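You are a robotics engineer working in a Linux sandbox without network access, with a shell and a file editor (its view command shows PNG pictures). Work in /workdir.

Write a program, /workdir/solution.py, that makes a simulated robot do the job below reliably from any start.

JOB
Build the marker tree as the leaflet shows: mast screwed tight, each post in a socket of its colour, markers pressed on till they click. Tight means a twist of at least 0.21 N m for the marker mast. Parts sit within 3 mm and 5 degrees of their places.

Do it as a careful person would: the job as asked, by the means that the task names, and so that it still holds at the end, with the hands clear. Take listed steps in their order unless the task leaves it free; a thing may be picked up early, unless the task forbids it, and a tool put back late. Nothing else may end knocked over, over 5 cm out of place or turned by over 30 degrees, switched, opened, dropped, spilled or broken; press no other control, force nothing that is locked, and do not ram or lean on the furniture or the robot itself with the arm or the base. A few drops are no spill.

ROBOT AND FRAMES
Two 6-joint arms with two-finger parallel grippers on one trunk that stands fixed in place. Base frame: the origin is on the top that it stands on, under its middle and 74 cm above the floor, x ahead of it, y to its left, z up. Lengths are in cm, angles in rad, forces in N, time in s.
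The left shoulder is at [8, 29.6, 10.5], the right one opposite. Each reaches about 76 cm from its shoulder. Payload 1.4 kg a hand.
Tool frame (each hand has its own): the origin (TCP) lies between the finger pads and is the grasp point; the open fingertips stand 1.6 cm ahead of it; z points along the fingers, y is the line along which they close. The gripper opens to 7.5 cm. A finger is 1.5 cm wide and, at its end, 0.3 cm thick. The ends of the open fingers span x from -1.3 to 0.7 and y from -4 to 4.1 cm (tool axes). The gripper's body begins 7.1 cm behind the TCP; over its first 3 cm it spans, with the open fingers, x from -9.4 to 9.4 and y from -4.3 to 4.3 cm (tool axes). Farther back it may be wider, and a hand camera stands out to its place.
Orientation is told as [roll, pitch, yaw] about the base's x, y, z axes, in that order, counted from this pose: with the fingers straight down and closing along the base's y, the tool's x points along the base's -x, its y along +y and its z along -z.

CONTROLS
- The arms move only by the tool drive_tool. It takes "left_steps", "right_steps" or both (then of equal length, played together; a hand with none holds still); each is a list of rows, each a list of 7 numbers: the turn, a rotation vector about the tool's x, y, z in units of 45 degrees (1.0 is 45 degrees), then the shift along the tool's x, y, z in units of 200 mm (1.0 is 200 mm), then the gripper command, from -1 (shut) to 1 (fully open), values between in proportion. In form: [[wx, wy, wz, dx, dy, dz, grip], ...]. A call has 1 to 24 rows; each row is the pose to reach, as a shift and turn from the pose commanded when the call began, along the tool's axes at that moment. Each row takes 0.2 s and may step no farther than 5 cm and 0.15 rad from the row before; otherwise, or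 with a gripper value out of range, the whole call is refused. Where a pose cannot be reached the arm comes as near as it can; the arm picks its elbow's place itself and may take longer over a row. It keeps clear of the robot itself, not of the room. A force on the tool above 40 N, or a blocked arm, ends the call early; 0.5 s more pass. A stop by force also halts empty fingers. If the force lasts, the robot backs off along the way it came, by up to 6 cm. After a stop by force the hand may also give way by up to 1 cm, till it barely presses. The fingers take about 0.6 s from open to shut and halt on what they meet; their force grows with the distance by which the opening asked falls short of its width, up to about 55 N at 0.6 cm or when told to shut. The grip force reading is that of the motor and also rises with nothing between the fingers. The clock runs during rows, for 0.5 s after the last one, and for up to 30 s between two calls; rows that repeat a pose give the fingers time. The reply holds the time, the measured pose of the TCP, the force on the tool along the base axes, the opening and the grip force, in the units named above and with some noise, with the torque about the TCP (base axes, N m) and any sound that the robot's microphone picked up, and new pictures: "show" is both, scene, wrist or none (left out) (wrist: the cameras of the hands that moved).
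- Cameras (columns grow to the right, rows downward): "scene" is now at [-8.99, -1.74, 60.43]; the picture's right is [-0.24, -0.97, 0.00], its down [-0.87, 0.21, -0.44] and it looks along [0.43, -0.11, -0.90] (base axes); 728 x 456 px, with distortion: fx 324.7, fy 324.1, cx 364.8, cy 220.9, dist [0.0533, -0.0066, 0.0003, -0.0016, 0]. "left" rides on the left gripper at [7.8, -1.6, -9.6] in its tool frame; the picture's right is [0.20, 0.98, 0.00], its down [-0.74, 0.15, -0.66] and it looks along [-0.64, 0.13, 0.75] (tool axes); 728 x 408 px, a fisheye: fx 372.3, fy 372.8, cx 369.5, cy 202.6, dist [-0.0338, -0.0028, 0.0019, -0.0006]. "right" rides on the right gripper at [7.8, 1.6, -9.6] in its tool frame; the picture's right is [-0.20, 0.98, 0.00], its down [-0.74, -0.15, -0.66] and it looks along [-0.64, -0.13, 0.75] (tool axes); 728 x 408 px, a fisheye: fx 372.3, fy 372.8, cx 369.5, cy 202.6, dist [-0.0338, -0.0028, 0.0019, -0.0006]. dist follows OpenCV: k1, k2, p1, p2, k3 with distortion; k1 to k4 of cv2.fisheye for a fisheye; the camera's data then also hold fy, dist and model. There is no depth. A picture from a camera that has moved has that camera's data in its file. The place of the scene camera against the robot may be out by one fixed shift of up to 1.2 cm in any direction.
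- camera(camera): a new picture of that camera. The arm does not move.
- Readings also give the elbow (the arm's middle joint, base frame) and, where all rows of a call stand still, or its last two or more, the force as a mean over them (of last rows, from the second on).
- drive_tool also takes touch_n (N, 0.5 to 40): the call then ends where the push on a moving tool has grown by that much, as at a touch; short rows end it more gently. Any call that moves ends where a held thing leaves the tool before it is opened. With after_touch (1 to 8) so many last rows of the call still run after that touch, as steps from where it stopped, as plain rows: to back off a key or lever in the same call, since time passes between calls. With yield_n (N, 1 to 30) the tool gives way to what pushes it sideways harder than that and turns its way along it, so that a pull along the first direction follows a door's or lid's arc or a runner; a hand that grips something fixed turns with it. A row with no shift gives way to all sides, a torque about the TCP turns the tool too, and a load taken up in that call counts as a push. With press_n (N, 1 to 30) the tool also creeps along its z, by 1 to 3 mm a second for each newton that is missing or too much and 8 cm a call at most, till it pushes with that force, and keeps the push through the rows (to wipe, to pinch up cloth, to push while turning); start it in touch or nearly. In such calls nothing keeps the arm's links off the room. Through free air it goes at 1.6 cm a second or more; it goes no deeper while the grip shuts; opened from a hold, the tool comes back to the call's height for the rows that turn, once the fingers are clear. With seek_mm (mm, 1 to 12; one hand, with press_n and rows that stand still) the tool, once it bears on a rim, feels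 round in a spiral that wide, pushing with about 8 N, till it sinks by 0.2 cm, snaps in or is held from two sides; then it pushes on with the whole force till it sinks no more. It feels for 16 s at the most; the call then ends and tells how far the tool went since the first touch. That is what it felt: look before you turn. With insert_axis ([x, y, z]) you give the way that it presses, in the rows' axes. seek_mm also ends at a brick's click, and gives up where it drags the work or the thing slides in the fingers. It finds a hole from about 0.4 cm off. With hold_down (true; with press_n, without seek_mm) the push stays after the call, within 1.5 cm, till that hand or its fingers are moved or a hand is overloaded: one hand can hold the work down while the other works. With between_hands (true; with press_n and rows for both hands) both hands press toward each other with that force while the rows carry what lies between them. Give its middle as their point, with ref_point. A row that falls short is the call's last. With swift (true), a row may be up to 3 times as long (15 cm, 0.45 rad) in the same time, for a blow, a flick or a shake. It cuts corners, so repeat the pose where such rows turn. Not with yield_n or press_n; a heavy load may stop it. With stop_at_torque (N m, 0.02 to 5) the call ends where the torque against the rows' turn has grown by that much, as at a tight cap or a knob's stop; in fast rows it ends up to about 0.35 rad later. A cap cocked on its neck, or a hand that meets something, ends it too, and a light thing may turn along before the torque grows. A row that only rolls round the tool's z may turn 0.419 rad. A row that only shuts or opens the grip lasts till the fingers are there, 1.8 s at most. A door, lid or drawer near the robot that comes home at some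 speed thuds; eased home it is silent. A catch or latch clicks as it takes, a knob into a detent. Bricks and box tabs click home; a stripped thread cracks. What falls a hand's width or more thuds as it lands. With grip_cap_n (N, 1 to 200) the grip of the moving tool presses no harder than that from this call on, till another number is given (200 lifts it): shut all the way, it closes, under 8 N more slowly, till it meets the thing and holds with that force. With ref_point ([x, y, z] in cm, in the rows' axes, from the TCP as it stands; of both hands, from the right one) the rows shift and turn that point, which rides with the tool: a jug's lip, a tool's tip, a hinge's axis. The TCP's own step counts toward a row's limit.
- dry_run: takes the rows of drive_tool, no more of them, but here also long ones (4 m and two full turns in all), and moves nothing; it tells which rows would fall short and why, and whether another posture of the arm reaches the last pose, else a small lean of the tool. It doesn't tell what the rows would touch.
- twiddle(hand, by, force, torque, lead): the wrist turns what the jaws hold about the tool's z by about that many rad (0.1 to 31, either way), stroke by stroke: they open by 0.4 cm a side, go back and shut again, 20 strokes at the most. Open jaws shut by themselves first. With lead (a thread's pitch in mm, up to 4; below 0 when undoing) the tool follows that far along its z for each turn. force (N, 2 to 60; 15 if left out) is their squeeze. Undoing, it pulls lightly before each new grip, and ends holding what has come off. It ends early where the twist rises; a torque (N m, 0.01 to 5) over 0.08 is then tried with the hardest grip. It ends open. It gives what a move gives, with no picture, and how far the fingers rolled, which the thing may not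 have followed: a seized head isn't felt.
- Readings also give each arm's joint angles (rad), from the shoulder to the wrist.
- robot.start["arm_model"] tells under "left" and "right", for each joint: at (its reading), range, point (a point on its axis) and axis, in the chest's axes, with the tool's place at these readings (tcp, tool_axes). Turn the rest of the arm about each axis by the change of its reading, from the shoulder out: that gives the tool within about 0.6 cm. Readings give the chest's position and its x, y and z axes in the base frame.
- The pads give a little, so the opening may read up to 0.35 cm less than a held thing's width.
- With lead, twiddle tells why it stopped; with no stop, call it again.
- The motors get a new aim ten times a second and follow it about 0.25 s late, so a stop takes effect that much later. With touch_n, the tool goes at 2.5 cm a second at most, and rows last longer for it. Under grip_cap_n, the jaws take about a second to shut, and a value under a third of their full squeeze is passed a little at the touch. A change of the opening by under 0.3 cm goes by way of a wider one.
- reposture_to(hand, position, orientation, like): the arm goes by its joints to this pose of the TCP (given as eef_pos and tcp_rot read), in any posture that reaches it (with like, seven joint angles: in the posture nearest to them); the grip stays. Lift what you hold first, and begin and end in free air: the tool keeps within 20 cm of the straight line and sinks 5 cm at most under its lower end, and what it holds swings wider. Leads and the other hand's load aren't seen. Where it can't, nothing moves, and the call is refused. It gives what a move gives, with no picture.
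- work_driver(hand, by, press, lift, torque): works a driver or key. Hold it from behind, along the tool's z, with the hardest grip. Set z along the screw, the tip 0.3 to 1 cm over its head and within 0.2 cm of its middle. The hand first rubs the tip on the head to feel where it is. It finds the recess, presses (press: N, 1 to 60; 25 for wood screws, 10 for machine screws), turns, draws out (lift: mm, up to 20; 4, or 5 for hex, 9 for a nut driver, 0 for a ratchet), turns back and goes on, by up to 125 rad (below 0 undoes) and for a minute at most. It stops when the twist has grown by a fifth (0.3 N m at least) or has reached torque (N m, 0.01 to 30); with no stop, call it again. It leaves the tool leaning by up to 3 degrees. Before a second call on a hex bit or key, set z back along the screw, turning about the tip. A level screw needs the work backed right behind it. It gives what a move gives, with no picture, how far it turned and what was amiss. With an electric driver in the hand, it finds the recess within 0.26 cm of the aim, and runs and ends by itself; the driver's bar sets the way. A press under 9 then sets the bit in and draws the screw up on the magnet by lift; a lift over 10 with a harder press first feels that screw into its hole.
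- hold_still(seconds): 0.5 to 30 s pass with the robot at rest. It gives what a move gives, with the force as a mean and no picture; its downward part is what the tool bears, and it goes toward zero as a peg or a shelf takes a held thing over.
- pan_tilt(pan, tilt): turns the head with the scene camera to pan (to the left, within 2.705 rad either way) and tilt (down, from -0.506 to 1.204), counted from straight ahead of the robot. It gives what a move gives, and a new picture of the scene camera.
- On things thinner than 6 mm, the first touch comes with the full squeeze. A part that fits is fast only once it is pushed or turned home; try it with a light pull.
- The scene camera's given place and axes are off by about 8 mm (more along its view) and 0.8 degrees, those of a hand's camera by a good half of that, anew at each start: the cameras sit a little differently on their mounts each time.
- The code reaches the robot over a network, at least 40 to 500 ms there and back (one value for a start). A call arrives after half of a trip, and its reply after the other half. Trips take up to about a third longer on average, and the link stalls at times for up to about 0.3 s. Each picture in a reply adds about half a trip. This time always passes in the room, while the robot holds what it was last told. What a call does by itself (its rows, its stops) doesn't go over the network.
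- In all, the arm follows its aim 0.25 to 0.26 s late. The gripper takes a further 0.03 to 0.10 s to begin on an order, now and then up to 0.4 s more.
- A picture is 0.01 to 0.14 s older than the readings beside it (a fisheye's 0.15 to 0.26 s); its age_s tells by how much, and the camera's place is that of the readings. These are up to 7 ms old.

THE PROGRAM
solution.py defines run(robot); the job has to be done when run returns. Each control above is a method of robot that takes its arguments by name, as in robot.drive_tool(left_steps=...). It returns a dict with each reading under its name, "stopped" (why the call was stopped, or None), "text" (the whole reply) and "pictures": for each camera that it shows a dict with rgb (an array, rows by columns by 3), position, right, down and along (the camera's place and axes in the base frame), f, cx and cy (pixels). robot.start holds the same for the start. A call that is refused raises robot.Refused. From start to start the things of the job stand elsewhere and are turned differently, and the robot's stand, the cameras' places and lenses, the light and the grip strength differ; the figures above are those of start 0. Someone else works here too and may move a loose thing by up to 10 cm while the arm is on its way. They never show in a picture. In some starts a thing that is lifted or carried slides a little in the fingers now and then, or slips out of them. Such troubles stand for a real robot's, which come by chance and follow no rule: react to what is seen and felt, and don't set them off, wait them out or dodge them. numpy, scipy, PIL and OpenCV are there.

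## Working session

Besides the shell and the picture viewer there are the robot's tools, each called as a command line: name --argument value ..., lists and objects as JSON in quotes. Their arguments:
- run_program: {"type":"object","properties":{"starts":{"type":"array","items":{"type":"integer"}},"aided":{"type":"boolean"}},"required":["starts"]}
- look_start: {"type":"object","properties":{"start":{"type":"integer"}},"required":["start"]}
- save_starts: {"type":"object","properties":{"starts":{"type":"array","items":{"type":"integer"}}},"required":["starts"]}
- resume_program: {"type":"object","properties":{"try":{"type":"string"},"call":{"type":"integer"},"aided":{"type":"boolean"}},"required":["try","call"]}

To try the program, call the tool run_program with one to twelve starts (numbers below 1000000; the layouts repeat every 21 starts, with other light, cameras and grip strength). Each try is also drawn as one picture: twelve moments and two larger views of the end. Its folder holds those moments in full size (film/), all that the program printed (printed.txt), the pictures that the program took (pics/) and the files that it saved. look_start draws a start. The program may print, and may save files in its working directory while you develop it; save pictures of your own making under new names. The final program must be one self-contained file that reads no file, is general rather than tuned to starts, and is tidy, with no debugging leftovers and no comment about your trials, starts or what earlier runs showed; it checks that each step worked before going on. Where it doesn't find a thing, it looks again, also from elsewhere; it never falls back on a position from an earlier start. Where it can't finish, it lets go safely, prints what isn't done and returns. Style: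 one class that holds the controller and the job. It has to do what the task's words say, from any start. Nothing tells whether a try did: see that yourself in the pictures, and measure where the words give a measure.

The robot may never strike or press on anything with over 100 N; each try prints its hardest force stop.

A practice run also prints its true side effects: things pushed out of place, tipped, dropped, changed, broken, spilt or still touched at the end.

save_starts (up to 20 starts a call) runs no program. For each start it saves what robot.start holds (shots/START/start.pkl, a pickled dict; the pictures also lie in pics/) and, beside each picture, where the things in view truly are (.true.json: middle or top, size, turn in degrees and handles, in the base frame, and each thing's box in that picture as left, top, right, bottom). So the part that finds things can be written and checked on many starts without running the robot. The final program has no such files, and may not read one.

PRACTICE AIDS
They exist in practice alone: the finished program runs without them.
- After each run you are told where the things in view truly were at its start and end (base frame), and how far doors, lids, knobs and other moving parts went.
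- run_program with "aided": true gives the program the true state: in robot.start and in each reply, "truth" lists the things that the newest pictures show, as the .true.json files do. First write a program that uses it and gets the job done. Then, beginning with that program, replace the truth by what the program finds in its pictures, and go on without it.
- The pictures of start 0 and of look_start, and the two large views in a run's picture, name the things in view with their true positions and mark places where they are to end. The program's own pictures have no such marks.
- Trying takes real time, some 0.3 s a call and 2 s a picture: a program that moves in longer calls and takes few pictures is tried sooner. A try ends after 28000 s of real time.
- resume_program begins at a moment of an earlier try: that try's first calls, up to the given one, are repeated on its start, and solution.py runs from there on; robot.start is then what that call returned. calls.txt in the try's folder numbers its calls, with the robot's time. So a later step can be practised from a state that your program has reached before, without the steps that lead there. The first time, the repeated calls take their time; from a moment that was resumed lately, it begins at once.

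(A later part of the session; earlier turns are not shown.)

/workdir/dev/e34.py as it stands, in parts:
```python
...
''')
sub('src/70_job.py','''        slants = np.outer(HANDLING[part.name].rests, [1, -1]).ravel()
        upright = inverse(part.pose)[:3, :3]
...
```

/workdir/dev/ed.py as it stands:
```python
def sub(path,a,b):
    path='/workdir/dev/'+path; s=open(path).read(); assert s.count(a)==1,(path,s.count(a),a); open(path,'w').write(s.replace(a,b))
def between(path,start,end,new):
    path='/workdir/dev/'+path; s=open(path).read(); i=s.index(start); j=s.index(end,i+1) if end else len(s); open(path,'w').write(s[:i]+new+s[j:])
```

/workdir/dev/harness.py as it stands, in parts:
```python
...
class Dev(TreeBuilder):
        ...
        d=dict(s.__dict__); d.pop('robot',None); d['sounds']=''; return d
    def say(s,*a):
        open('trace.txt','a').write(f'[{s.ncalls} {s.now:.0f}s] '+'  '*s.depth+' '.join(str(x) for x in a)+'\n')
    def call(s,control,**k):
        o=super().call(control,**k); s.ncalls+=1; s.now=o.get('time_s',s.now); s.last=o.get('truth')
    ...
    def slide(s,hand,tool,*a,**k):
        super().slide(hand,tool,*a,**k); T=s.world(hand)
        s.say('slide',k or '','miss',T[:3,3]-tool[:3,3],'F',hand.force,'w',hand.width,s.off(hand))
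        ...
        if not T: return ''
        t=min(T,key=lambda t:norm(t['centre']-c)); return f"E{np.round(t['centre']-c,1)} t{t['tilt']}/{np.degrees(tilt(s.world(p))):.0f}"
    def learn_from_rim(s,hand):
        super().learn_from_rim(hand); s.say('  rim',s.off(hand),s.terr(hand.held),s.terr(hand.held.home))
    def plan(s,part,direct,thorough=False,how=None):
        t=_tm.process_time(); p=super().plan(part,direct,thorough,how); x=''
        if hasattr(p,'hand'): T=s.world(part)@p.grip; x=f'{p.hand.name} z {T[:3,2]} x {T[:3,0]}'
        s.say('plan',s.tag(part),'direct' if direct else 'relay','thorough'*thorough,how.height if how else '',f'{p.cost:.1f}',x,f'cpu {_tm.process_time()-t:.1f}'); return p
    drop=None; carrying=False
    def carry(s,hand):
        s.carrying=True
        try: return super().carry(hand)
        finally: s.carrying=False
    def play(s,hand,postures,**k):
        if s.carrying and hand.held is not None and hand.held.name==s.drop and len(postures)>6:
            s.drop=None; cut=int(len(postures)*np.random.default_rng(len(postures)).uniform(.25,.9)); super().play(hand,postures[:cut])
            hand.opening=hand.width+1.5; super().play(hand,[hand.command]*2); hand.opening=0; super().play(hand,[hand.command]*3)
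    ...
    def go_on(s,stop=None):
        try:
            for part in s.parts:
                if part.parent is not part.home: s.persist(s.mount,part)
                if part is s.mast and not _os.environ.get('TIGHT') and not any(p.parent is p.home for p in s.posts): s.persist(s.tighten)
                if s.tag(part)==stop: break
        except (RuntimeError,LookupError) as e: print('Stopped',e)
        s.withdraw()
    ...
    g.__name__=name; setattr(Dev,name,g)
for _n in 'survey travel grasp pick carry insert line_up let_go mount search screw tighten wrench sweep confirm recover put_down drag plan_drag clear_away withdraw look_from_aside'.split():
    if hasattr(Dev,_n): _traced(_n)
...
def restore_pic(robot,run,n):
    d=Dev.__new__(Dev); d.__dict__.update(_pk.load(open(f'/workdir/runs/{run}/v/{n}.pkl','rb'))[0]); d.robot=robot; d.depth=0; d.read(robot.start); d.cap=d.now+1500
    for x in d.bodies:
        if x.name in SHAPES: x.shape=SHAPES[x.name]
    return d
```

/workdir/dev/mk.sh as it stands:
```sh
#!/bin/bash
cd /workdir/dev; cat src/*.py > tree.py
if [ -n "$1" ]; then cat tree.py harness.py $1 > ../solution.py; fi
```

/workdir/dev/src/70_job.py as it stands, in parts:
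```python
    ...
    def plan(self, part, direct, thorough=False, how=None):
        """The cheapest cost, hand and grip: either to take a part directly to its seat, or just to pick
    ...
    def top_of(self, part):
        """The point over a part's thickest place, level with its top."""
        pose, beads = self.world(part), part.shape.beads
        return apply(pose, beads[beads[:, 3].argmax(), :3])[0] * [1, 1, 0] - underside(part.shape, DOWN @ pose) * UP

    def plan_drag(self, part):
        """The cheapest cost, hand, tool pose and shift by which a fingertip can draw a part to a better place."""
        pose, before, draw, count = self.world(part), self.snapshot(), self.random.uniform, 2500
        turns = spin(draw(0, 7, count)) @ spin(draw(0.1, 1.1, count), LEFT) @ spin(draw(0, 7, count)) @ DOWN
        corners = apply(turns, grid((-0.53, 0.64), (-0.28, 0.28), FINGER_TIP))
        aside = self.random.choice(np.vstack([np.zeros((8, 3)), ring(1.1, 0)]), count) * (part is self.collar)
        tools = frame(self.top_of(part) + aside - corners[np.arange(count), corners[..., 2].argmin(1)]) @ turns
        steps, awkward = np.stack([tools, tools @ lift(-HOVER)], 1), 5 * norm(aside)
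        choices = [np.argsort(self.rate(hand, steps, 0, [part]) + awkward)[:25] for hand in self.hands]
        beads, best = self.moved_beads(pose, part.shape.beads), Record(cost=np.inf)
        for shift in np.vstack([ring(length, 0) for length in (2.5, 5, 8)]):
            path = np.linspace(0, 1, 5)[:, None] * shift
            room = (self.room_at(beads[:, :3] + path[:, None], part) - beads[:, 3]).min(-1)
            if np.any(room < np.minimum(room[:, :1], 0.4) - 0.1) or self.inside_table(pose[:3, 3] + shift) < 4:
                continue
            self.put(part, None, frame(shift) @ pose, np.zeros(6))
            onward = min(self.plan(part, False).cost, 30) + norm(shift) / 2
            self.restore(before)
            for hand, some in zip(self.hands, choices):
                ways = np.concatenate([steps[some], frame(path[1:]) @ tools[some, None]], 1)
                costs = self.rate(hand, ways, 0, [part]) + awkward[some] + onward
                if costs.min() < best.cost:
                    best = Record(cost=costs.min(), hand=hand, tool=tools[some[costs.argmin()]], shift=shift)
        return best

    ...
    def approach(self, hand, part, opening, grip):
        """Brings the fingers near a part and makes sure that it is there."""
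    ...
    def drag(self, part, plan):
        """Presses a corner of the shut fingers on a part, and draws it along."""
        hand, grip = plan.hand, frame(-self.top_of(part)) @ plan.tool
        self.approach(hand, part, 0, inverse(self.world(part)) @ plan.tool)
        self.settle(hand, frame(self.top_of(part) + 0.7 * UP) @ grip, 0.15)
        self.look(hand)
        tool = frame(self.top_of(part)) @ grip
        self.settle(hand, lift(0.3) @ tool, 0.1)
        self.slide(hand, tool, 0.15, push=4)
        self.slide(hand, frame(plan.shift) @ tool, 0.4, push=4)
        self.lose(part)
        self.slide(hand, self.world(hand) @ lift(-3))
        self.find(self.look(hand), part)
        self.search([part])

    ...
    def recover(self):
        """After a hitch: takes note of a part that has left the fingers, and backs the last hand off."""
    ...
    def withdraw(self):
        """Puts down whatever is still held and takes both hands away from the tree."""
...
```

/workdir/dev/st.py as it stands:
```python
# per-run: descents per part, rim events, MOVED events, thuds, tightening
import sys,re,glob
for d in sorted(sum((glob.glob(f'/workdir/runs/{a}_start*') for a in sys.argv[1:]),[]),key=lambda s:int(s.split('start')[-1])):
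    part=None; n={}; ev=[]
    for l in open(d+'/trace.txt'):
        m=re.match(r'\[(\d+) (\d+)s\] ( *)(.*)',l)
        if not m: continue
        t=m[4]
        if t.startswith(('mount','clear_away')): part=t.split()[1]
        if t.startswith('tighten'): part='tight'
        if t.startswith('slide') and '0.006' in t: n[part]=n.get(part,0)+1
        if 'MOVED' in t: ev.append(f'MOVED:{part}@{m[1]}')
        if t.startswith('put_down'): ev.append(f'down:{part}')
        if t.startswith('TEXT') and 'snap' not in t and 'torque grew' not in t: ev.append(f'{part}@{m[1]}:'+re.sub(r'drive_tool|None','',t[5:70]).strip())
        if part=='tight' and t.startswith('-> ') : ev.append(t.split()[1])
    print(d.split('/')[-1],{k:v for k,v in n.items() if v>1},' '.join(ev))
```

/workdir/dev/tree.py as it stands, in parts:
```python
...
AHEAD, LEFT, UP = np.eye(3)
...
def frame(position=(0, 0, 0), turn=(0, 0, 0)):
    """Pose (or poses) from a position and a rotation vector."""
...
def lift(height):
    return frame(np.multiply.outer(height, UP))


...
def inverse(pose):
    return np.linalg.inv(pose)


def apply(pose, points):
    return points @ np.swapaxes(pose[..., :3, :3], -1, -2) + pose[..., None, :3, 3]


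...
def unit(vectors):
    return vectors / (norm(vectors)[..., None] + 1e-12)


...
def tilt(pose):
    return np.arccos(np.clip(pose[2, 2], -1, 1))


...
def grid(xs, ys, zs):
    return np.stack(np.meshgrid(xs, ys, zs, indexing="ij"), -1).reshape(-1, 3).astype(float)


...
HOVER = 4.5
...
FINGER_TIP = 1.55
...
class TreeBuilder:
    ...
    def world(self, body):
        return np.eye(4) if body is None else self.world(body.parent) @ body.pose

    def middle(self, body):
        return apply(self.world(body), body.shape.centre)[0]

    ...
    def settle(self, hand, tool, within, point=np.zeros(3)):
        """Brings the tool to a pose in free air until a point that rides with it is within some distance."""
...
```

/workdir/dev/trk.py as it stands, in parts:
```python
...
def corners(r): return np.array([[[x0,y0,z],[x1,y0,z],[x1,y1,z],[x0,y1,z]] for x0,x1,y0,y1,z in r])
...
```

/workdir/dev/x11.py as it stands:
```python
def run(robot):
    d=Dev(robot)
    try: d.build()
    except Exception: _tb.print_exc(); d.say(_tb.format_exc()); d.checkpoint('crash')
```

View /workdir/dev/a.png

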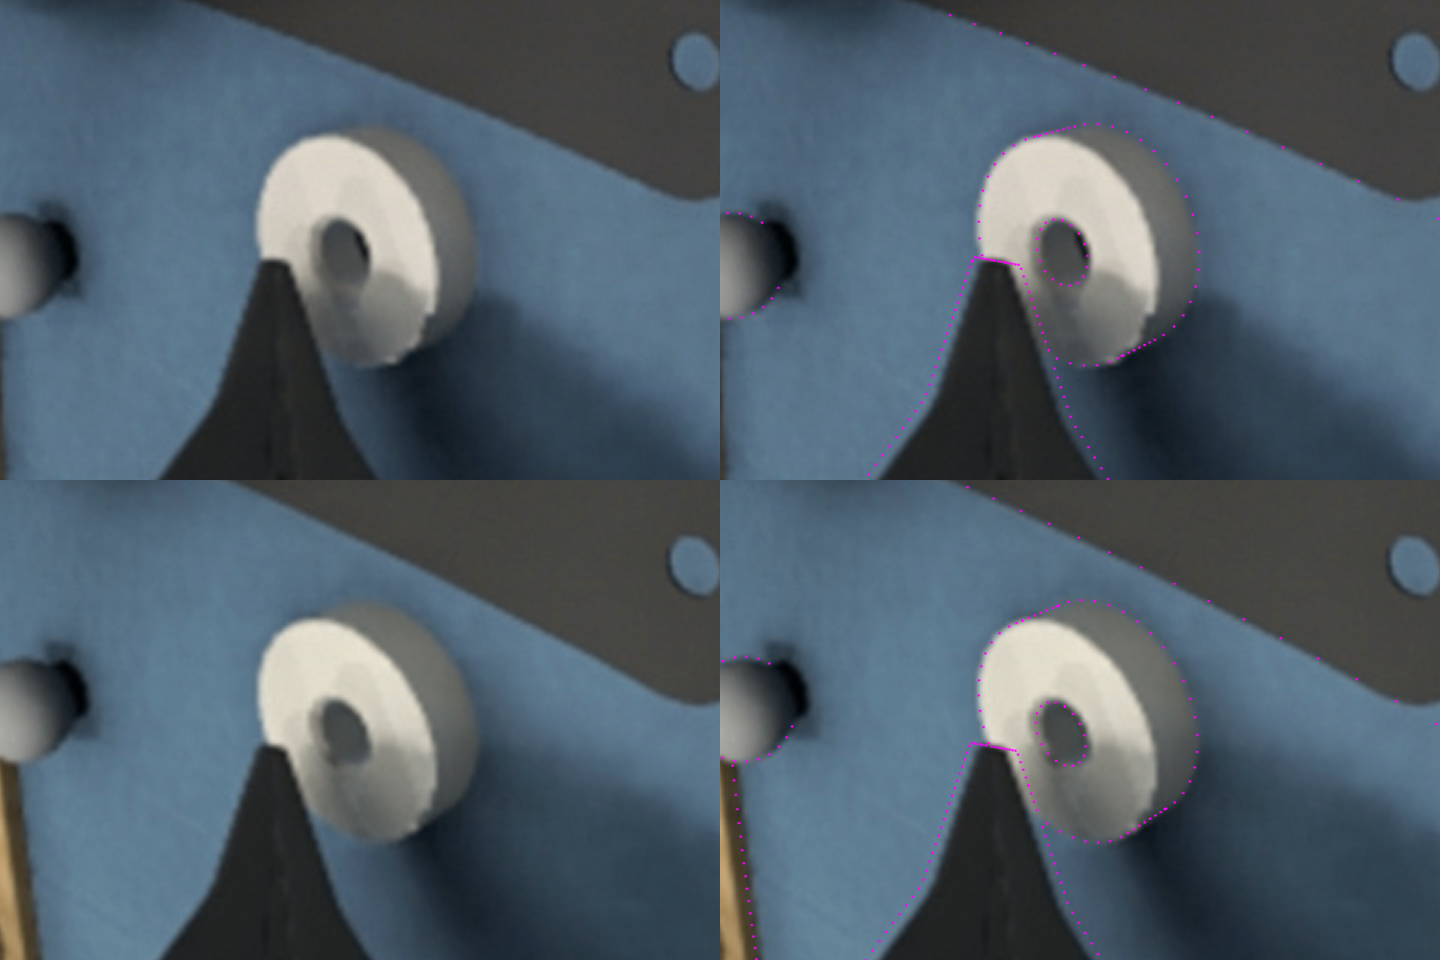

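```bash
cd /workdir/dev; python - <<'E'
from ed import *
between('src/70_job.py','''        corners = apply(turns, grid((-0.53, 0.64), (-0.28''','''        choices = [''','''        corners = apply(turns, grid((-0.53, 0.64), (-0.15, 0.15), FINGER_TIP))
        tools = frame(self.top_of(part) - corners[np.arange(count), corners[..., 2].argmin(1)]) @ turns
        steps = np.stack([tools, tools @ lift(-HOVER)], 1)
        awkward = 20 * np.maximum(turns[:, 2, 0] + 0.5, 0) * (part is self.collar)  # only a sharp corner hooks the bore
''')
sub('src/70_job.py','''        hand, grip = plan.hand, frame(-self.top_of(part)) @ plan.tool
''','''        hand, grip = plan.hand, frame(-self.top_of(part) - 0.2 * unit(plan.shift)) @ plan.tool
''')
sub('src/70_job.py','''        self.settle(hand, lift(0.3) @ tool, 0.1)
        self.slide(hand, tool, 0.15, push=4)
        self.slide(hand, frame(plan.shift) @ tool, 0.4, push=4)
''','''        self.settle(hand, lift(0.15) @ tool, 0.1)
        self.slide(hand, lift(-0.3) @ tool, 0.15, push=1.5, shake=0.006)
        self.slide(hand, frame(plan.shift - 0.3 * UP) @ tool, 0.3, push=1.5)
''')
sub('harness.py','''    drop=None;''','''    def plan_drag(s,part):
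        s.mute=True
        try: p=super().plan_drag(part)
        finally: s.mute=False
        s.say('drag plan',f'{p.cost:.1f}',*([p.hand.name,p.shift,'z',p.tool[:3,2],'x',p.tool[:3,0]] if np.isfinite(p.cost) else [])); return p
    drop=None;''')
sub('harness.py',"""    def say(s,*a):
""","""    def say(s,*a):
        if getattr(s,'mute',0): return
""")
sub('harness.py',"drag plan_drag","drag")
E
cat > x14.py <<'E'
def run(robot):
    d=restore_pic(robot,'031_start79',15)
    try:
        with suppress(RuntimeError): d.approach(d.hands[1],d.collar,4.5,inverse(d.world(d.collar))@d.world(d.hands[1])@lift(HOVER))
        for part in [d.collar]*5+[d.small[k] for k in (0,2,3,4)]:
            try:
                p=d.plan_drag(part); a=d.middle(part)
                if part is not d.collar or p.cost>3:
                    pass
                d.drag(part,p); print(part.name,f'{p.cost:.1f}',p.hand.name,'shift',p.shift,'z',p.tool[:3,2],'x',p.tool[:3,0],'moved',d.middle(part)-a,f'tilt {np.degrees(tilt(d.world(part))):.0f}')
            except RuntimeError as e: d.recover()
        d.withdraw()
    except Exception: _tb.print_exc(); d.say(_tb.format_exc())
E
./mk.sh x14.py
```

```text
(no output)
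```

resume_program --try "031_start79" --call 34 --aided true

```text
start 79: the program ran to its end; ended at 399 s after 103 calls; force stops 0; side effects: none; picture: runs/033_start79/film.png
truly, at the start (base frame, cm): marker spider middle [27.3, -6.0, 1.0], turned 157.0 degrees; clamp collar middle [10.0, -18.8, 0.5], turned -95.0 degrees; red post middle [24.0, -35.7, 3.5], turned -90.0 degrees; blue post middle [24.0, -55.3, 5.6], turned -90.0 degrees; yellow post middle [24.0, -45.5, 4.5], turned -90.0 degrees; red post middle [24.0, -50.4, 3.5], turned -90.0 degrees; blue post middle [24.0, -40.6, 5.6], turned -90.0 degrees; yellow post middle [24.0, -60.2, 4.5], turned -90.0 degrees; marker mast middle [12.8, -0.5, 5.4], turned -153.0 degrees; small marker middle [18.8, -46.1, 1.6], turned 133.0 degrees; small marker middle [30.5, -20.5, 1.0], turned -127.0 degrees; small marker middle [30.9, -29.9, 1.0], turned -159.0 degrees; small marker middle [12.0, -66.7, 1.0], turned 30.0 degrees; small marker middle [36.7, -52.8, 1.0], turned -169.0 degrees; large marker middle [14.5, 12.9, 1.5], turned -73.0 degrees; leaflet middle [53.7, -33.9, 13.3], turned -84.0 degrees
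truly, at the end (base frame, cm): marker spider middle [27.3, -6.0, 1.0], turned 157.0 degrees; clamp collar middle [13.7, -12.8, 0.5], turned -96.0 degrees; red post middle [24.0, -35.7, 3.5], turned -90.0 degrees; blue post middle [24.0, -55.3, 5.6], turned -90.0 degrees; yellow post middle [24.0, -45.5, 4.5], turned -90.0 degrees; red post middle [24.0, -50.4, 3.5], turned -90.0 degrees; blue post middle [24.0, -40.6, 5.6], turned -90.0 degrees; yellow post middle [24.0, -60.2, 4.5], turned -90.0 degrees; marker mast middle [12.8, -0.5, 5.4], turned -153.0 degrees; small marker middle [17.8, -46.7, 1.5], turned 132.0 degrees; small marker middle [16.4, -31.9, 0.9], turned 89.0 degrees; small marker middle [30.5, -20.5, 1.0], turned -127.0 degrees; small marker middle [31.6, -30.6, 0.9], turned -134.0 degrees; small marker middle [12.0, -66.7, 1.0], turned 30.0 degrees; small marker middle [36.7, -51.7, 0.9], turned -180.0 degrees; large marker middle [14.5, 12.9, 1.5], turned -73.0 degrees
collar 3.7 left shift [2.17 1.25 0.  ] z [-0.22 -0.8  -0.56] x [-0.65  0.55 -0.52] moved [ 1.97  2.03 -0.  ] tilt 0
collar 2.9 left shift [1.25 2.17 0.  ] z [-0.11 -0.67 -0.73] x [-0.44  0.7  -0.57] moved [1.05 2.34 0.  ] tilt 0
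collar 2.7 left shift [0.  2.5 0. ] z [ 0.02 -0.58 -0.81] x [-0.35  0.76 -0.55] moved [-0.39  2.49 -0.  ] tilt 0
collar 2.7 left shift [0.  2.5 0. ] z [ 0.21 -0.47 -0.86] x [-0.37  0.77 -0.52] moved [-0.29  2.53  0.  ] tilt 0
collar 2.7 left shift [0.  2.5 0. ] z [ 0.11 -0.51 -0.85] x [-0.24  0.82 -0.52] moved [-0.34  2.42 -0.  ] tilt 0
small marker 2.1 right shift [ 2.17 -1.25  0.  ] z [ 0.31 -0.06 -0.95] x [-0.95 -0.07 -0.3 ] moved [ 0.59 -0.78  0.  ] tilt 0
small marker 2.1 right shift [0.  2.5 0. ] z [ 0.25 -0.18 -0.95] x [-0.7   0.65 -0.31] moved [0.   0.74 0.12] tilt 66
small marker 2.2 right shift [-2.17 -1.25  0.  ] z [ 0.03 -0.17 -0.98] x [-0.56  0.81 -0.16] moved [-1.07 -0.67 -0.08] tilt 0
small marker 3.4 right shift [2.5 0.  0. ] z [-0.19 -0.23 -0.95] x [-0.76  0.64 -0.  ] moved [1.52 0.03 0.01] tilt 0
end 399s calls 137 pics 44 hitches 0
```

```bash
cd /workdir/dev; ./mk.sh x11.py
```

```text
(no output)
```

run_program --starts '[9,74,79,51]' --aided true

```text
start 9: the program ran to its end; ended at 1304 s after 516 calls; force stops 0; side effects: none; picture: runs/034_start9/film.png
truly, at the start (base frame, cm): marker spider middle [27.2, 2.8, 1.0], turned -1.0 degrees; clamp collar middle [16.3, 27.1, 0.5], turned 122.0 degrees; red post middle [29.0, -30.7, 3.5], turned -90.0 degrees; blue post middle [29.0, -50.3, 5.6], turned -90.0 degrees; yellow post middle [29.0, -40.5, 4.5], turned -90.0 degrees; red post middle [29.0, -45.4, 3.5], turned -90.0 degrees; blue post middle [29.0, -35.6, 5.6], turned -90.0 degrees; yellow post middle [29.0, -55.2, 4.5], turned -90.0 degrees; marker mast middle [5.2, 6.8, 5.4], turned 171.0 degrees; small marker middle [34.8, -22.0, 1.0], turned -68.0 degrees; small marker middle [39.6, -38.3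, 1.0], turned 64.0 degrees; small marker middle [16.5, -54.3, 0.9], turned 88.0 degrees; small marker middle [39.6, -47.8, 1.0], turned 105.0 degrees; small marker middle [8.3, -12.5, 1.0], turned -2.0 degrees; small marker middle [36.3, -30.3, 1.0], turned -113.0 degrees; large marker middle [28.8, 19.7, 1.5], turned -50.0 degrees
truly, at the end (base frame, cm): marker spider middle [26.8, -18.4, 3.3], turned -90.0 degrees; clamp collar middle [26.8, -17.4, 4.0], turned -90.0 degrees; red post middle [26.8, -25.9, 5.7], turned -75.0 degrees; blue post middle [20.0, -13.3, 7.8], turned -31.0 degrees; yellow post middle [33.7, -13.9, 6.7], turned -20.0 degrees; red post middle [26.5, -10.9, 5.7], turned -40.0 degrees; blue post middle [32.1, -20.3, 7.8], turned -6.0 degrees; yellow post middle [21.9, -20.6, 6.7], turned 74.0 degrees; marker mast middle [26.8, -17.5, 9.8], turned 148.0 degrees; small marker middle [26.8, -25.9, 8.7], turned -113.0 degrees; small marker middle [21.9, -20.6, 10.7], turned 100.0 degrees; small marker middle [20.0, -13.3, 12.9], turned 100.0 degrees; small marker middle [32.1, -20.3, 12.9], turned 144.0 degrees; small marker middle [33.7, -13.9, 10.7], turned -16.0 degrees; small marker middle [26.5, -10.9, 8.7], turned -79.0 degrees; large marker middle [26.8, -17.5, 16.0], turned -94.0 degrees
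survey 83s 
[430] grasp: the small marker lies otherwise than it seemed
The marker tree is built.
end 1303s calls 516 pics 135 hitches 1

start 74: the program ran to its end; ended at 1179 s after 482 calls; force stops 0; side effects: none; picture: runs/034_start74/film.png
truly, at the start (base frame, cm): marker spider middle [22.7, -18.7, 1.0], turned 78.0 degrees; clamp collar middle [24.1, 5.5, 0.5], turned -86.0 degrees; red post middle [42.2, -29.5, 3.5], turned -45.0 degrees; blue post middle [56.1, -43.4, 5.6], turned -45.0 degrees; yellow post middle [49.2, -36.5, 4.5], turned -45.0 degrees; red post middle [52.6, -39.9, 3.5], turned -45.0 degrees; blue post middle [45.7, -33.0, 5.6], turned -45.0 degrees; yellow post middle [59.6, -46.8, 4.5], turned -45.0 degrees; marker mast middle [4.3, 13.6, 5.4], turned 64.0 degrees; small marker middle [40.4, -21.8, 1.0], turned 66.0 degrees; small marker middle [34.6, -52.1, 1.0], turned 127.0 degrees; small marker middle [69.6, -33.8, 1.0], turned 6.0 degrees; small marker middle [68.2, -43.7, 1.0], turned 54.0 degrees; small marker middle [33.5, -6.4, 1.0], turned -8.0 degrees; small marker middle [46.8, -19.2, 1.0], turned 1.0 degrees; large marker middle [3.6, -13.4, 1.5], turned -27.0 degrees
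truly, at the end (base frame, cm): marker spider middle [32.0, -22.3, 3.3], turned -45.0 degrees; clamp collar middle [31.3, -21.7, 4.0], turned -123.0 degrees; red post middle [37.3, -27.6, 5.6], turned -70.0 degrees; blue post middle [23.5, -23.5, 7.8], turned -43.0 degrees; yellow post middle [33.5, -14.3, 6.6], turned -1.0 degrees; red post middle [26.4, -17.3, 5.7], turned 9.0 degrees; blue post middle [37.0, -19.9, 7.7], turned 45.0 degrees; yellow post middle [30.0, -27.4, 6.7], turned -80.0 degrees; marker mast middle [31.3, -21.7, 9.8], turned 84.0 degrees; small marker middle [37.3, -27.6, 8.7], turned 135.0 degrees; small marker middle [30.0, -27.4, 10.7], turned 163.0 degrees; small marker middle [37.0, -19.9, 12.9], turned 9.0 degrees; small marker middle [23.5, -23.5, 12.9], turned 61.0 degrees; small marker middle [26.4, -17.3, 8.7], turned -11.0 degrees; small marker middle [33.5, -14.3, 10.7], turned 54.0 degrees; large marker middle [31.3, -21.7, 16.0], turned -85.0 degrees
survey 81s 
[40] pick: the right arm stopped short: stopped in row 7 (right hand): the held thing left the tool; the commanded pose is now the measured one
The marker tree is built.
end 1179s calls 482 pics 128 hitches 1

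start 79: the program ran to its end; ended at 1193 s after 498 calls; force stops 0; side effects: none; picture: runs/034_start79/film.png
truly, at the start (base frame, cm): marker spider middle [27.3, -6.0, 1.0], turned 157.0 degrees; clamp collar middle [10.0, -18.8, 0.5], turned -95.0 degrees; red post middle [24.0, -35.7, 3.5], turned -90.0 degrees; blue post middle [24.0, -55.3, 5.6], turned -90.0 degrees; yellow post middle [24.0, -45.5, 4.5], turned -90.0 degrees; red post middle [24.0, -50.4, 3.5], turned -90.0 degrees; blue post middle [24.0, -40.6, 5.6], turned -90.0 degrees; yellow post middle [24.0, -60.2, 4.5], turned -90.0 degrees; marker mast middle [12.8, -0.5, 5.4], turned -153.0 degrees; small marker middle [18.8, -46.1, 1.6], turned 133.0 degrees; small marker middle [30.5, -20.5, 1.0], turned -127.0 degrees; small marker middle [30.9, -29.9, 1.0], turned -159.0 degrees; small marker middle [12.0, -66.7, 1.0], turned 30.0 degrees; small marker middle [36.7, -52.8, 1.0], turned -169.0 degrees; large marker middle [14.5, 12.9, 1.5], turned -73.0 degrees; leaflet middle [53.7, -33.9, 13.3], turned -84.0 degrees
truly, at the end (base frame, cm): marker spider middle [21.8, -23.4, 3.3], turned -90.0 degrees; clamp collar middle [21.8, -22.6, 4.0], turned -117.0 degrees; red post middle [21.8, -30.9, 5.6], turned -165.0 degrees; blue post middle [15.0, -18.3, 7.7], turned -25.0 degrees; yellow post middle [28.6, -18.8, 6.6], turned -20.0 degrees; red post middle [21.4, -15.9, 5.6], turned 50.0 degrees; blue post middle [27.1, -25.3, 7.7], turned -70.0 degrees; yellow post middle [16.9, -25.6, 6.6], turned -52.0 degrees; marker mast middle [21.8, -22.5, 9.8], turned 127.0 degrees; small marker middle [16.9, -25.6, 10.7], turned -150.0 degrees; small marker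 middle [21.4, -15.9, 8.7], turned -41.0 degrees; small marker middle [21.8, -30.9, 8.7], turned -162.0 degrees; small marker middle [28.6, -18.8, 10.7], turned -77.0 degrees; small marker middle [15.0, -18.3, 12.9], turned 151.0 degrees; small marker middle [27.1, -25.3, 12.9], turned -122.0 degrees; large marker middle [21.8, -22.5, 16.0], turned -116.0 degrees
survey 90s 
[46] let_go: the left arm stopped short: out of reach
[387] grasp: the small marker isn't where it was
The marker tree is built.
end 1193s calls 498 pics 132 hitches 2

start 51: the program ran to its end; ended at 1178 s after 509 calls; force stops 0; side effects: none; picture: runs/034_start51/film.png
truly, at the start (base frame, cm): marker spider middle [27.2, 2.8, 1.0], turned -1.0 degrees; clamp collar middle [16.3, 27.1, 0.5], turned 122.0 degrees; red post middle [29.0, -30.7, 3.5], turned -90.0 degrees; blue post middle [29.0, -50.3, 5.6], turned -90.0 degrees; yellow post middle [29.0, -40.5, 4.5], turned -90.0 degrees; red post middle [29.0, -45.4, 3.5], turned -90.0 degrees; blue post middle [29.0, -35.6, 5.6], turned -90.0 degrees; yellow post middle [29.0, -55.2, 4.5], turned -90.0 degrees; marker mast middle [5.2, 6.8, 5.4], turned 171.0 degrees; small marker middle [34.8, -22.0, 1.0], turned -68.0 degrees; small marker middle [39.6, -38.3, 1.0], turned 64.0 degrees; small marker middle [16.5, -54.3, 0.9], turned 88.0 degrees; small marker middle [39.6, -47.8, 1.0], turned 105.0 degrees; small marker middle [8.3, -12.5, 1.0], turned -2.0 degrees; small marker middle [36.3, -30.3, 1.0], turned -113.0 degrees; large marker middle [28.8, 19.7, 1.5], turned -50.0 degrees
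truly, at the end (base frame, cm): marker spider middle [26.8, -18.4, 3.3], turned -90.0 degrees; clamp collar middle [26.7, -17.5, 4.0], turned -89.0 degrees; red post middle [26.7, -25.9, 5.6], turned -119.0 degrees; blue post middle [20.0, -13.2, 7.7], turned -31.0 degrees; yellow post middle [33.7, -13.9, 6.6], turned -21.0 degrees; red post middle [26.4, -10.9, 5.6], turned -41.0 degrees; blue post middle [32.1, -20.3, 7.7], turned -6.0 degrees; yellow post middle [21.8, -20.5, 6.6], turned -72.0 degrees; marker mast middle [26.8, -17.5, 9.8], turned -169.0 degrees; small marker middle [26.7, -25.9, 8.7], turned -104.0 degrees; small marker middle [21.8, -20.5, 10.7], turned 94.0 degrees; small marker middle [20.0, -13.2, 12.9], turned 93.0 degrees; small marker middle [32.1, -20.3, 12.9], turned 147.0 degrees; small marker middle [33.7, -13.9, 10.7], turned -15.0 degrees; small marker middle [26.4, -10.9, 8.7], turned -78.0 degrees; large marker middle [26.8, -17.5, 16.0], turned -93.0 degrees
survey 78s 
The marker tree is built.
end 1178s calls 509 pics 133 hitches 0
```

```bash
cd /workdir/dev; python st.py 031 034 | cut -c1-330; awk -F'[][ ]' '$2>=409 && $2<=424' ../runs/031_start73/trace.txt | cut -c1-260; awk -F'[][ ]' '$2>=40 && $2<=48' ../runs/034_start79/trace.txt | cut -c1-260; grep -n "405 1008s" ../runs/031_start74/trace.txt | cut -c1-150
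```

```text
034_start9 {'spid': 2} (0.20,-4.35) 0.46 MOVED:bp22@279 MOVED:bp22@281 down:sm32 down:sm32
034_start51 {'spid': 2} (0.20,-4.35) 0.48 down:sm32 down:sm32
031_start63 {'spid': 2} down:sm27 MOVED:spid@80 down:mast (1.05,-3.50) 0.44 MOVED:bp25@344
031_start67 {'spid': 2} spid@46:stopped in row 13 (left hand): the held thing left the (0.15,-1.55) 0.43
031_start69 {'spid': 2} (1.00,-3.55) 0.54
031_start71 {'spid': 2} down:sm32 (0.25,-4.20) 0.46 down:sm32
031_start72 {'spid': 2, 'bp22': 2} (0.20,-4.35) 0.47 MOVED:bp22@275 down:sm32 down:sm32
031_start73 {'spid': 2} (1.00,-3.50) 0.52 sm31@413:["right hand out of reach, approached as far as t sm31@421:["right hand out of reach, approached as far as t
031_start74 {'spid': 2} (1.05,-3.50) 0.53 MOVED:rp21@187
034_start74 {'spid': 2, 'sm32': 2} spid@40:stopped in row 7 (right hand): the held thing left the (1.05,-3.50) 0.45
031_start77 {'spid': 2} down:mast down:sm32 (0.20,-4.30) 0.46
031_start79 {'spid': 2} down:sm28
034_start79 {'spid': 2} down:coll coll@46:["left hand out of reach, approached as far as th down:sm28 (0.65,-3.90) 0.50 yp26@290:["right hand out of reach, approached as far as t
031_start80 {'spid': 2} (1.05,-3.45) 0.45 down:sm29 down:sm29
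031_start81 {'spid': 2} down:sm30 down:sm27 (0.10,-4.40) 0.56
031_start83 {'spid': 2} down:mast (0.20,-4.35) 0.48
[411 1025s]       pic 101 right fing:95 base:58 foot:92 spid:93 rp24:75 bp25:79 sm27:0 sm31:99
[412 1028s]       slide  miss [ 0.2  -0.28  0.11] F [ 0.2 -1.6  0.8] w 3.39 
[413 1029s]       TEXT drive_tool None ["right hand out of reach, approached as far as the arm can: row 4 (row 4: the arm would meet the robot's body; short by 0.4 cm and 0.017 rad)"]
[413 1029s]       RAISE the right arm stopped short: out of reach
[413 1029s] recover
[415 1032s]   slide  miss [-0.14  0.24 -0.25] F [0.  1.8 1. ] w 3.39 
[415 1032s] mount sm31
[415 1032s]   plan sm31 relay   5.9 right z [-0.27  0.64 -0.72] x [ 0.28 -0.66 -0.69] cpu 0.1
[415 1032s]   plan sm31 direct   6.2 right z [-0.27  0.64 -0.72] x [ 0.28 -0.66 -0.69] cpu 0.2
[415 1032s]   pick sm31 .
[415 1032s]     grasp righ sm31 . [0.95 0.26 1.81]
[415 1032s]       travel righ [ 1.37  0.29  1.9   0.24  1.18 -0.45]
[417 1034s]       pic 102 right fing:93 base:35 foot:90 spid:97 rp24:78 bp25:89 lm20:61 sm27:0 sm31:99
[418 1036s]       slide  miss [ 0.19 -0.07  0.24] F [ 1.8 -0.1  0.1] w 3.39 
[419 1040s]       slide {'shake': 0.008} miss [-0.02 -0.08  0.13] F [-0.1 -1.3 -0.8] w 3.39 
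[420 1040s]       pic 103 right fing:92 foot:90 spid:63 rp24:98 bp25:84 lm20:46 sm31:55
[421 1042s]       TEXT drive_tool None ["right hand out of reach, approached as far as the arm can: row 3 (row 3: the arm would meet the robot's body; short by 0.5 cm and 0.017 rad)"]
[421 1042s]       RAISE the right arm stopped short: out of reach
[421 1042s] recover
[423 1045s]   slide  miss [-0.13  0.16 -0.14] F [-0.3  5.  -0.7] w 3.39 
[423 1045s] mount sm31
[423 1045s]   plan sm31 relay   7.7 right z [-0.24  0.55 -0.8 ] x [ 0.31 -0.73 -0.6 ] cpu 0.1
[423 1045s]   plan sm31 direct   8.2 right z [-0.24  0.55 -0.8 ] x [ 0.31 -0.73 -0.6 ] cpu 0.2
[423 1045s]   plan sm31 relay thorough  2.6 left z [ 0.14  0.34 -0.93] x [-0.28  0.91  0.29] cpu 1.7
[423 1045s]   plan sm31 direct thorough  3.2 left z [-0.14  0.32 -0.94] x [0.34 0.9  0.26] cpu 2.2
[423 1045s]   pick sm31 .
[423 1045s]     grasp left sm31 . [0.26 0.21 2.31]
[423 1045s]       travel righ [-1.2  -0.14  1.64  1.39  1.57 -0.  ]
[41 118s]     slide  miss [-0.19 -0.13 -0.44] F [ 0.1 -1.5 -0.5] w 2.83 
[42 118s]     pic 18 left coll:76 fing:90 base:41 rack:97 foot:89 bp22:59 yp23:70 rp24:88 bp25:73 yp26:75 sm30:77 sm31:99 sm32:39
[42 118s]       held [0.6  0.01 1.65] [-0.69  0.   -0.72]   E[0. 0. 0.] t0/0 
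[42 118s]   put_down left
[42 118s]     plan coll direct   1.2 right z [ 0.1   0.18 -0.98] x [-0.49 -0.85 -0.21] cpu 0.3
[42 118s]     travel left [ 1.44  0.09  2.22  0.07  1.32 -0.27]
[44 126s]     slide {'shake': 0.008} miss [ 0.    0.04 -0.13] F [0.3 0.1 0. ] w 2.83 
[45 128s]     slide {'push': 3.5} miss [-0.01  0.25 -0.05] F [0.  0.8 6.6] w 2.83 
[45 128s]     let_go left
[46 130s]       TEXT drive_tool None ["left hand out of reach, approached as far as the arm can: row 1 (row 1: the arm can't take that pose from this posture; short by 0.0 cm and 0.07 rad)"]
[46 130s]       RAISE the left arm stopped short: out of reach
[46 130s] recover
[48 133s]   slide  miss [-0.06 -0.25 -0.01] F [-0.8 -1.7 -0.3] w 4.51 
[48 133s] clear_away coll
[48 133s] clear_away mast
[48 133s] clear_away rp21
[48 133s] clear_away rp24
[48 133s] clear_away yp23
[48 133s] clear_away yp26
[48 133s] clear_away bp22
[48 133s] clear_away bp25
[48 133s] clear_away sm28
[48 133s]   plan sm28 relay   0.8 right z [ 0.2   0.06 -0.98] x [-0.94 -0.27 -0.21] cpu 0.1
[48 133s]   plan sm28 relay   1.4 right z [-0. -0. -1.] x [-0.87  0.49 -0.  ] cpu 0.2
[48 133s]   plan sm28 relay   0.8 right z [ 0.2   0.06 -0.98] x [-0.94 -0.27 -0.21] cpu 0.1
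[48 133s]   pick sm28 .
[48 133s]     grasp righ sm28 . [-0.1   0.37  1.9 ]
587:[405 1008s]     pic 108 scene base:87 rack:99 foot:87 foot:92 spid:94 mast:92 rp21:99 bp22:99 yp23:99 rp24:99 bp25:96 yp26:99 lm20:99 sm27:91 sm28
588:[405 1008s]     found sm29 [ 76.09 -41.11  -0.  ] 1.00 tilt 0
589:[405 1008s]   plan sm29 relay   inf  cpu 0.0
590:[405 1008s]   plan sm29 direct   inf  cpu 0.0
591:[405 1008s]   plan sm29 relay thorough  inf  cpu 0.1
592:[405 1008s]   plan sm29 direct thorough  inf  cpu 0.1
593:[405 1008s]   confirm sm29
594:[405 1008s]     travel righ [0.24 0.43 1.32 0.86 1.96 1.59]
```

```bash
cd /workdir/dev; awk -F'[][ ]' '$2>=284 && $2<=295' ../runs/034_start79/trace.txt | cut -c1-260; grep -h "can't take that pose" ../runs/0[23]*/trace.txt | cut -c1-220 | head; grep -c "can't take that pose" ../runs/0[23]*/trace.txt | grep -v ":0"
```

```text
[284 704s]     -> True cpu 0.5
[284 704s]   insert righ
[285 704s]     pic 74 right yp26:61 fing:91 base:53 rack:90 spid:96 mast:93 coll:96 rp21:95 yp23:94 rp24:82 bp25:93 sm27:0
[285 704s]       held [ 0.31 -0.01  3.4 ] [-0.2   0.   -0.98] off [ 0.18 -0.01  3.29] tilt 0.4 sd [0.05 0.02 0.03]  E[ 0.1 -0.  -0.1] t0/0 E[ 0.  -0.8 -0.1] t0/0
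[285 704s]     line_up righ 1.68
[286 708s]       slide {'shake': 0.008} miss [0.   0.   0.04] F [-0.6 -0.5  0.2] w 1.18 off [-0.   -0.    1.72] tilt 0.1 sd [0.06 0.03 0.03]
[287 708s]       pic 75 right yp26:76 fing:93 base:49 rack:85 foot:99 spid:96 mast:84 coll:99 rp21:99 yp23:93 rp24:85 bp25:87 sm27:0
[287 708s]         held [ 0.3  -0.01  3.39] [-0.2   0.   -0.98] off [-0.    0.01  1.72] tilt 0.1 sd [0.05 0.02 0.03]  E[0. 0. 0.] t0/0 E[ 0.  -0.8 -0.1] t0/0
[288 714s]     slide {'shake': 0.006} miss [-0.03 -0.01  0.  ] F [ 1.3  0.5 -0.3] w 1.18 off [ 0.02 -0.03  1.04] tilt 0.1 sd [0.05 0.03 0.04]
[289 716s]     slide {'push': 6.0} miss [-0.08 -0.04 -0.  ] F [-0.3 -0.8  6. ] w 1.18 off [ 0.04 -0.09 -0.  ] tilt 0.2 sd [0.06 0.04 0.04]
[290 717s]     TEXT drive_tool None ["right hand out of reach, approached as far as the arm can: row 5 (row 5: the arm would meet the robot's body; short by 0.4 cm and 0.017 rad)"]
[292 719s]   slide  miss [0.1  0.02 0.08] F [-1.2 -0.3  1. ] w 1.18 off [ 0.02 -0.03  0.01] tilt 0.3 sd [0.06 0.04 0.04]
[292 719s]   let_go righ
[294 722s]     slide  miss [ 0.05  0.02 -0.12] F [-0.2 -1.1 -0.8] w 2.77 
[294 722s]   confirm yp26
[295 722s]     pic 76 right fing:96 base:47 rack:93 foot:99 spid:97 mast:91 coll:99 rp21:85 yp23:93 rp24:83 yp26:91 sm27:0
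[295 722s] CHECKPOINT yp26 call 295
[295 722s] mount bp22
[295 722s]   plan bp22 relay   1.4 right z [-0.1   0.18 -0.98] x [-0.49  0.85  0.21] cpu 0.1
[295 722s]   plan bp22 direct   2.0 right z [-0.1   0.18 -0.98] x [-0.49  0.85  0.21] cpu 0.2
[295 722s]   pick bp22 .
[295 722s]     grasp righ bp22 . [-0.12 -0.07  3.48]
[295 722s]       travel righ [-0.71  0.09  1.93  1.27  1.49  0.31]
[141 364s]     TEXT drive_tool None ["right hand out of reach, approached as far as the arm can: row 1 (row 1: the arm can't take that pose from this posture; short by 0.0 cm and 0.052 rad)"]
[598 1504s]       TEXT drive_tool None ["left hand out of reach, approached as far as the arm can: row 1 (row 1: the arm can't take that pose from this posture; short by 0.0 cm and 0.052 rad)"]
[46 130s]       TEXT drive_tool None ["left hand out of reach, approached as far as the arm can: row 1 (row 1: the arm can't take that pose from this posture; short by 0.0 cm and 0.07 rad)"]
../runs/026_start16/trace.txt:1
../runs/027_start12/trace.txt:1
../runs/034_start79/trace.txt:1
```

```bash
cd /workdir/dev; cat > x14.py <<'E'
def run(robot):
    d=restore_pic(robot,'031_start74',108)
    try: d.go_on('sm29')
    except Exception: _tb.print_exc(); d.say(_tb.format_exc())
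E
./mk.sh x14.py
```

```text
(no output)
```

resume_program --try "031_start74" --call 405 --aided true

```text
start 74: the program ran to its end; ended at 1162 s after 63 calls; force stops 0; side effects: none; picture: runs/035_start74/film.png
truly, at the start (base frame, cm): marker spider middle [22.7, -18.7, 1.0], turned 78.0 degrees; clamp collar middle [24.1, 5.5, 0.5], turned -86.0 degrees; red post middle [42.2, -29.5, 3.5], turned -45.0 degrees; blue post middle [56.1, -43.4, 5.6], turned -45.0 degrees; yellow post middle [49.2, -36.5, 4.5], turned -45.0 degrees; red post middle [52.6, -39.9, 3.5], turned -45.0 degrees; blue post middle [45.7, -33.0, 5.6], turned -45.0 degrees; yellow post middle [59.6, -46.8, 4.5], turned -45.0 degrees; marker mast middle [4.3, 13.6, 5.4], turned 64.0 degrees; small marker middle [40.4, -21.8, 1.0], turned 66.0 degrees; small marker middle [34.6, -52.1, 1.0], turned 127.0 degrees; small marker middle [69.6, -33.8, 1.0], turned 6.0 degrees; small marker middle [68.2, -43.7, 1.0], turned 54.0 degrees; small marker middle [33.5, -6.4, 1.0], turned -8.0 degrees; small marker middle [46.8, -19.2, 1.0], turned 1.0 degrees; large marker middle [3.6, -13.4, 1.5], turned -27.0 degrees
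truly, at the end (base frame, cm): marker spider middle [32.0, -22.3, 3.3], turned -45.0 degrees; clamp collar middle [31.3, -21.7, 4.0], turned -130.0 degrees; red post middle [37.3, -27.7, 5.7], turned -74.0 degrees; blue post middle [23.5, -23.4, 7.8], turned -36.0 degrees; yellow post middle [33.6, -14.2, 6.6], turned -1.0 degrees; red post middle [26.4, -17.3, 5.7], turned 4.0 degrees; blue post middle [37.1, -20.0, 7.7], turned 45.0 degrees; yellow post middle [30.0, -27.3, 6.7], turned -80.0 degrees; marker mast middle [31.3, -21.7, 9.8], turned -136.0 degrees; small marker middle [37.3, -27.7, 8.7], turned 143.0 degrees; small marker middle [30.0, -27.3, 10.7], turned 163.0 degrees; small marker middle [37.1, -20.0, 12.9], turned -122.0 degrees; small marker middle [68.2, -43.7, 1.0], turned 54.0 degrees; small marker middle [26.4, -17.3, 8.7], turned -13.0 degrees; small marker middle [33.6, -14.2, 10.7], turned 59.0 degrees; large marker middle [3.6, -13.4, 1.5], turned -27.0 degrees
[442] let_go: the right arm stopped short: out of reach
end 1162s calls 468 pics 122 hitches 2
```

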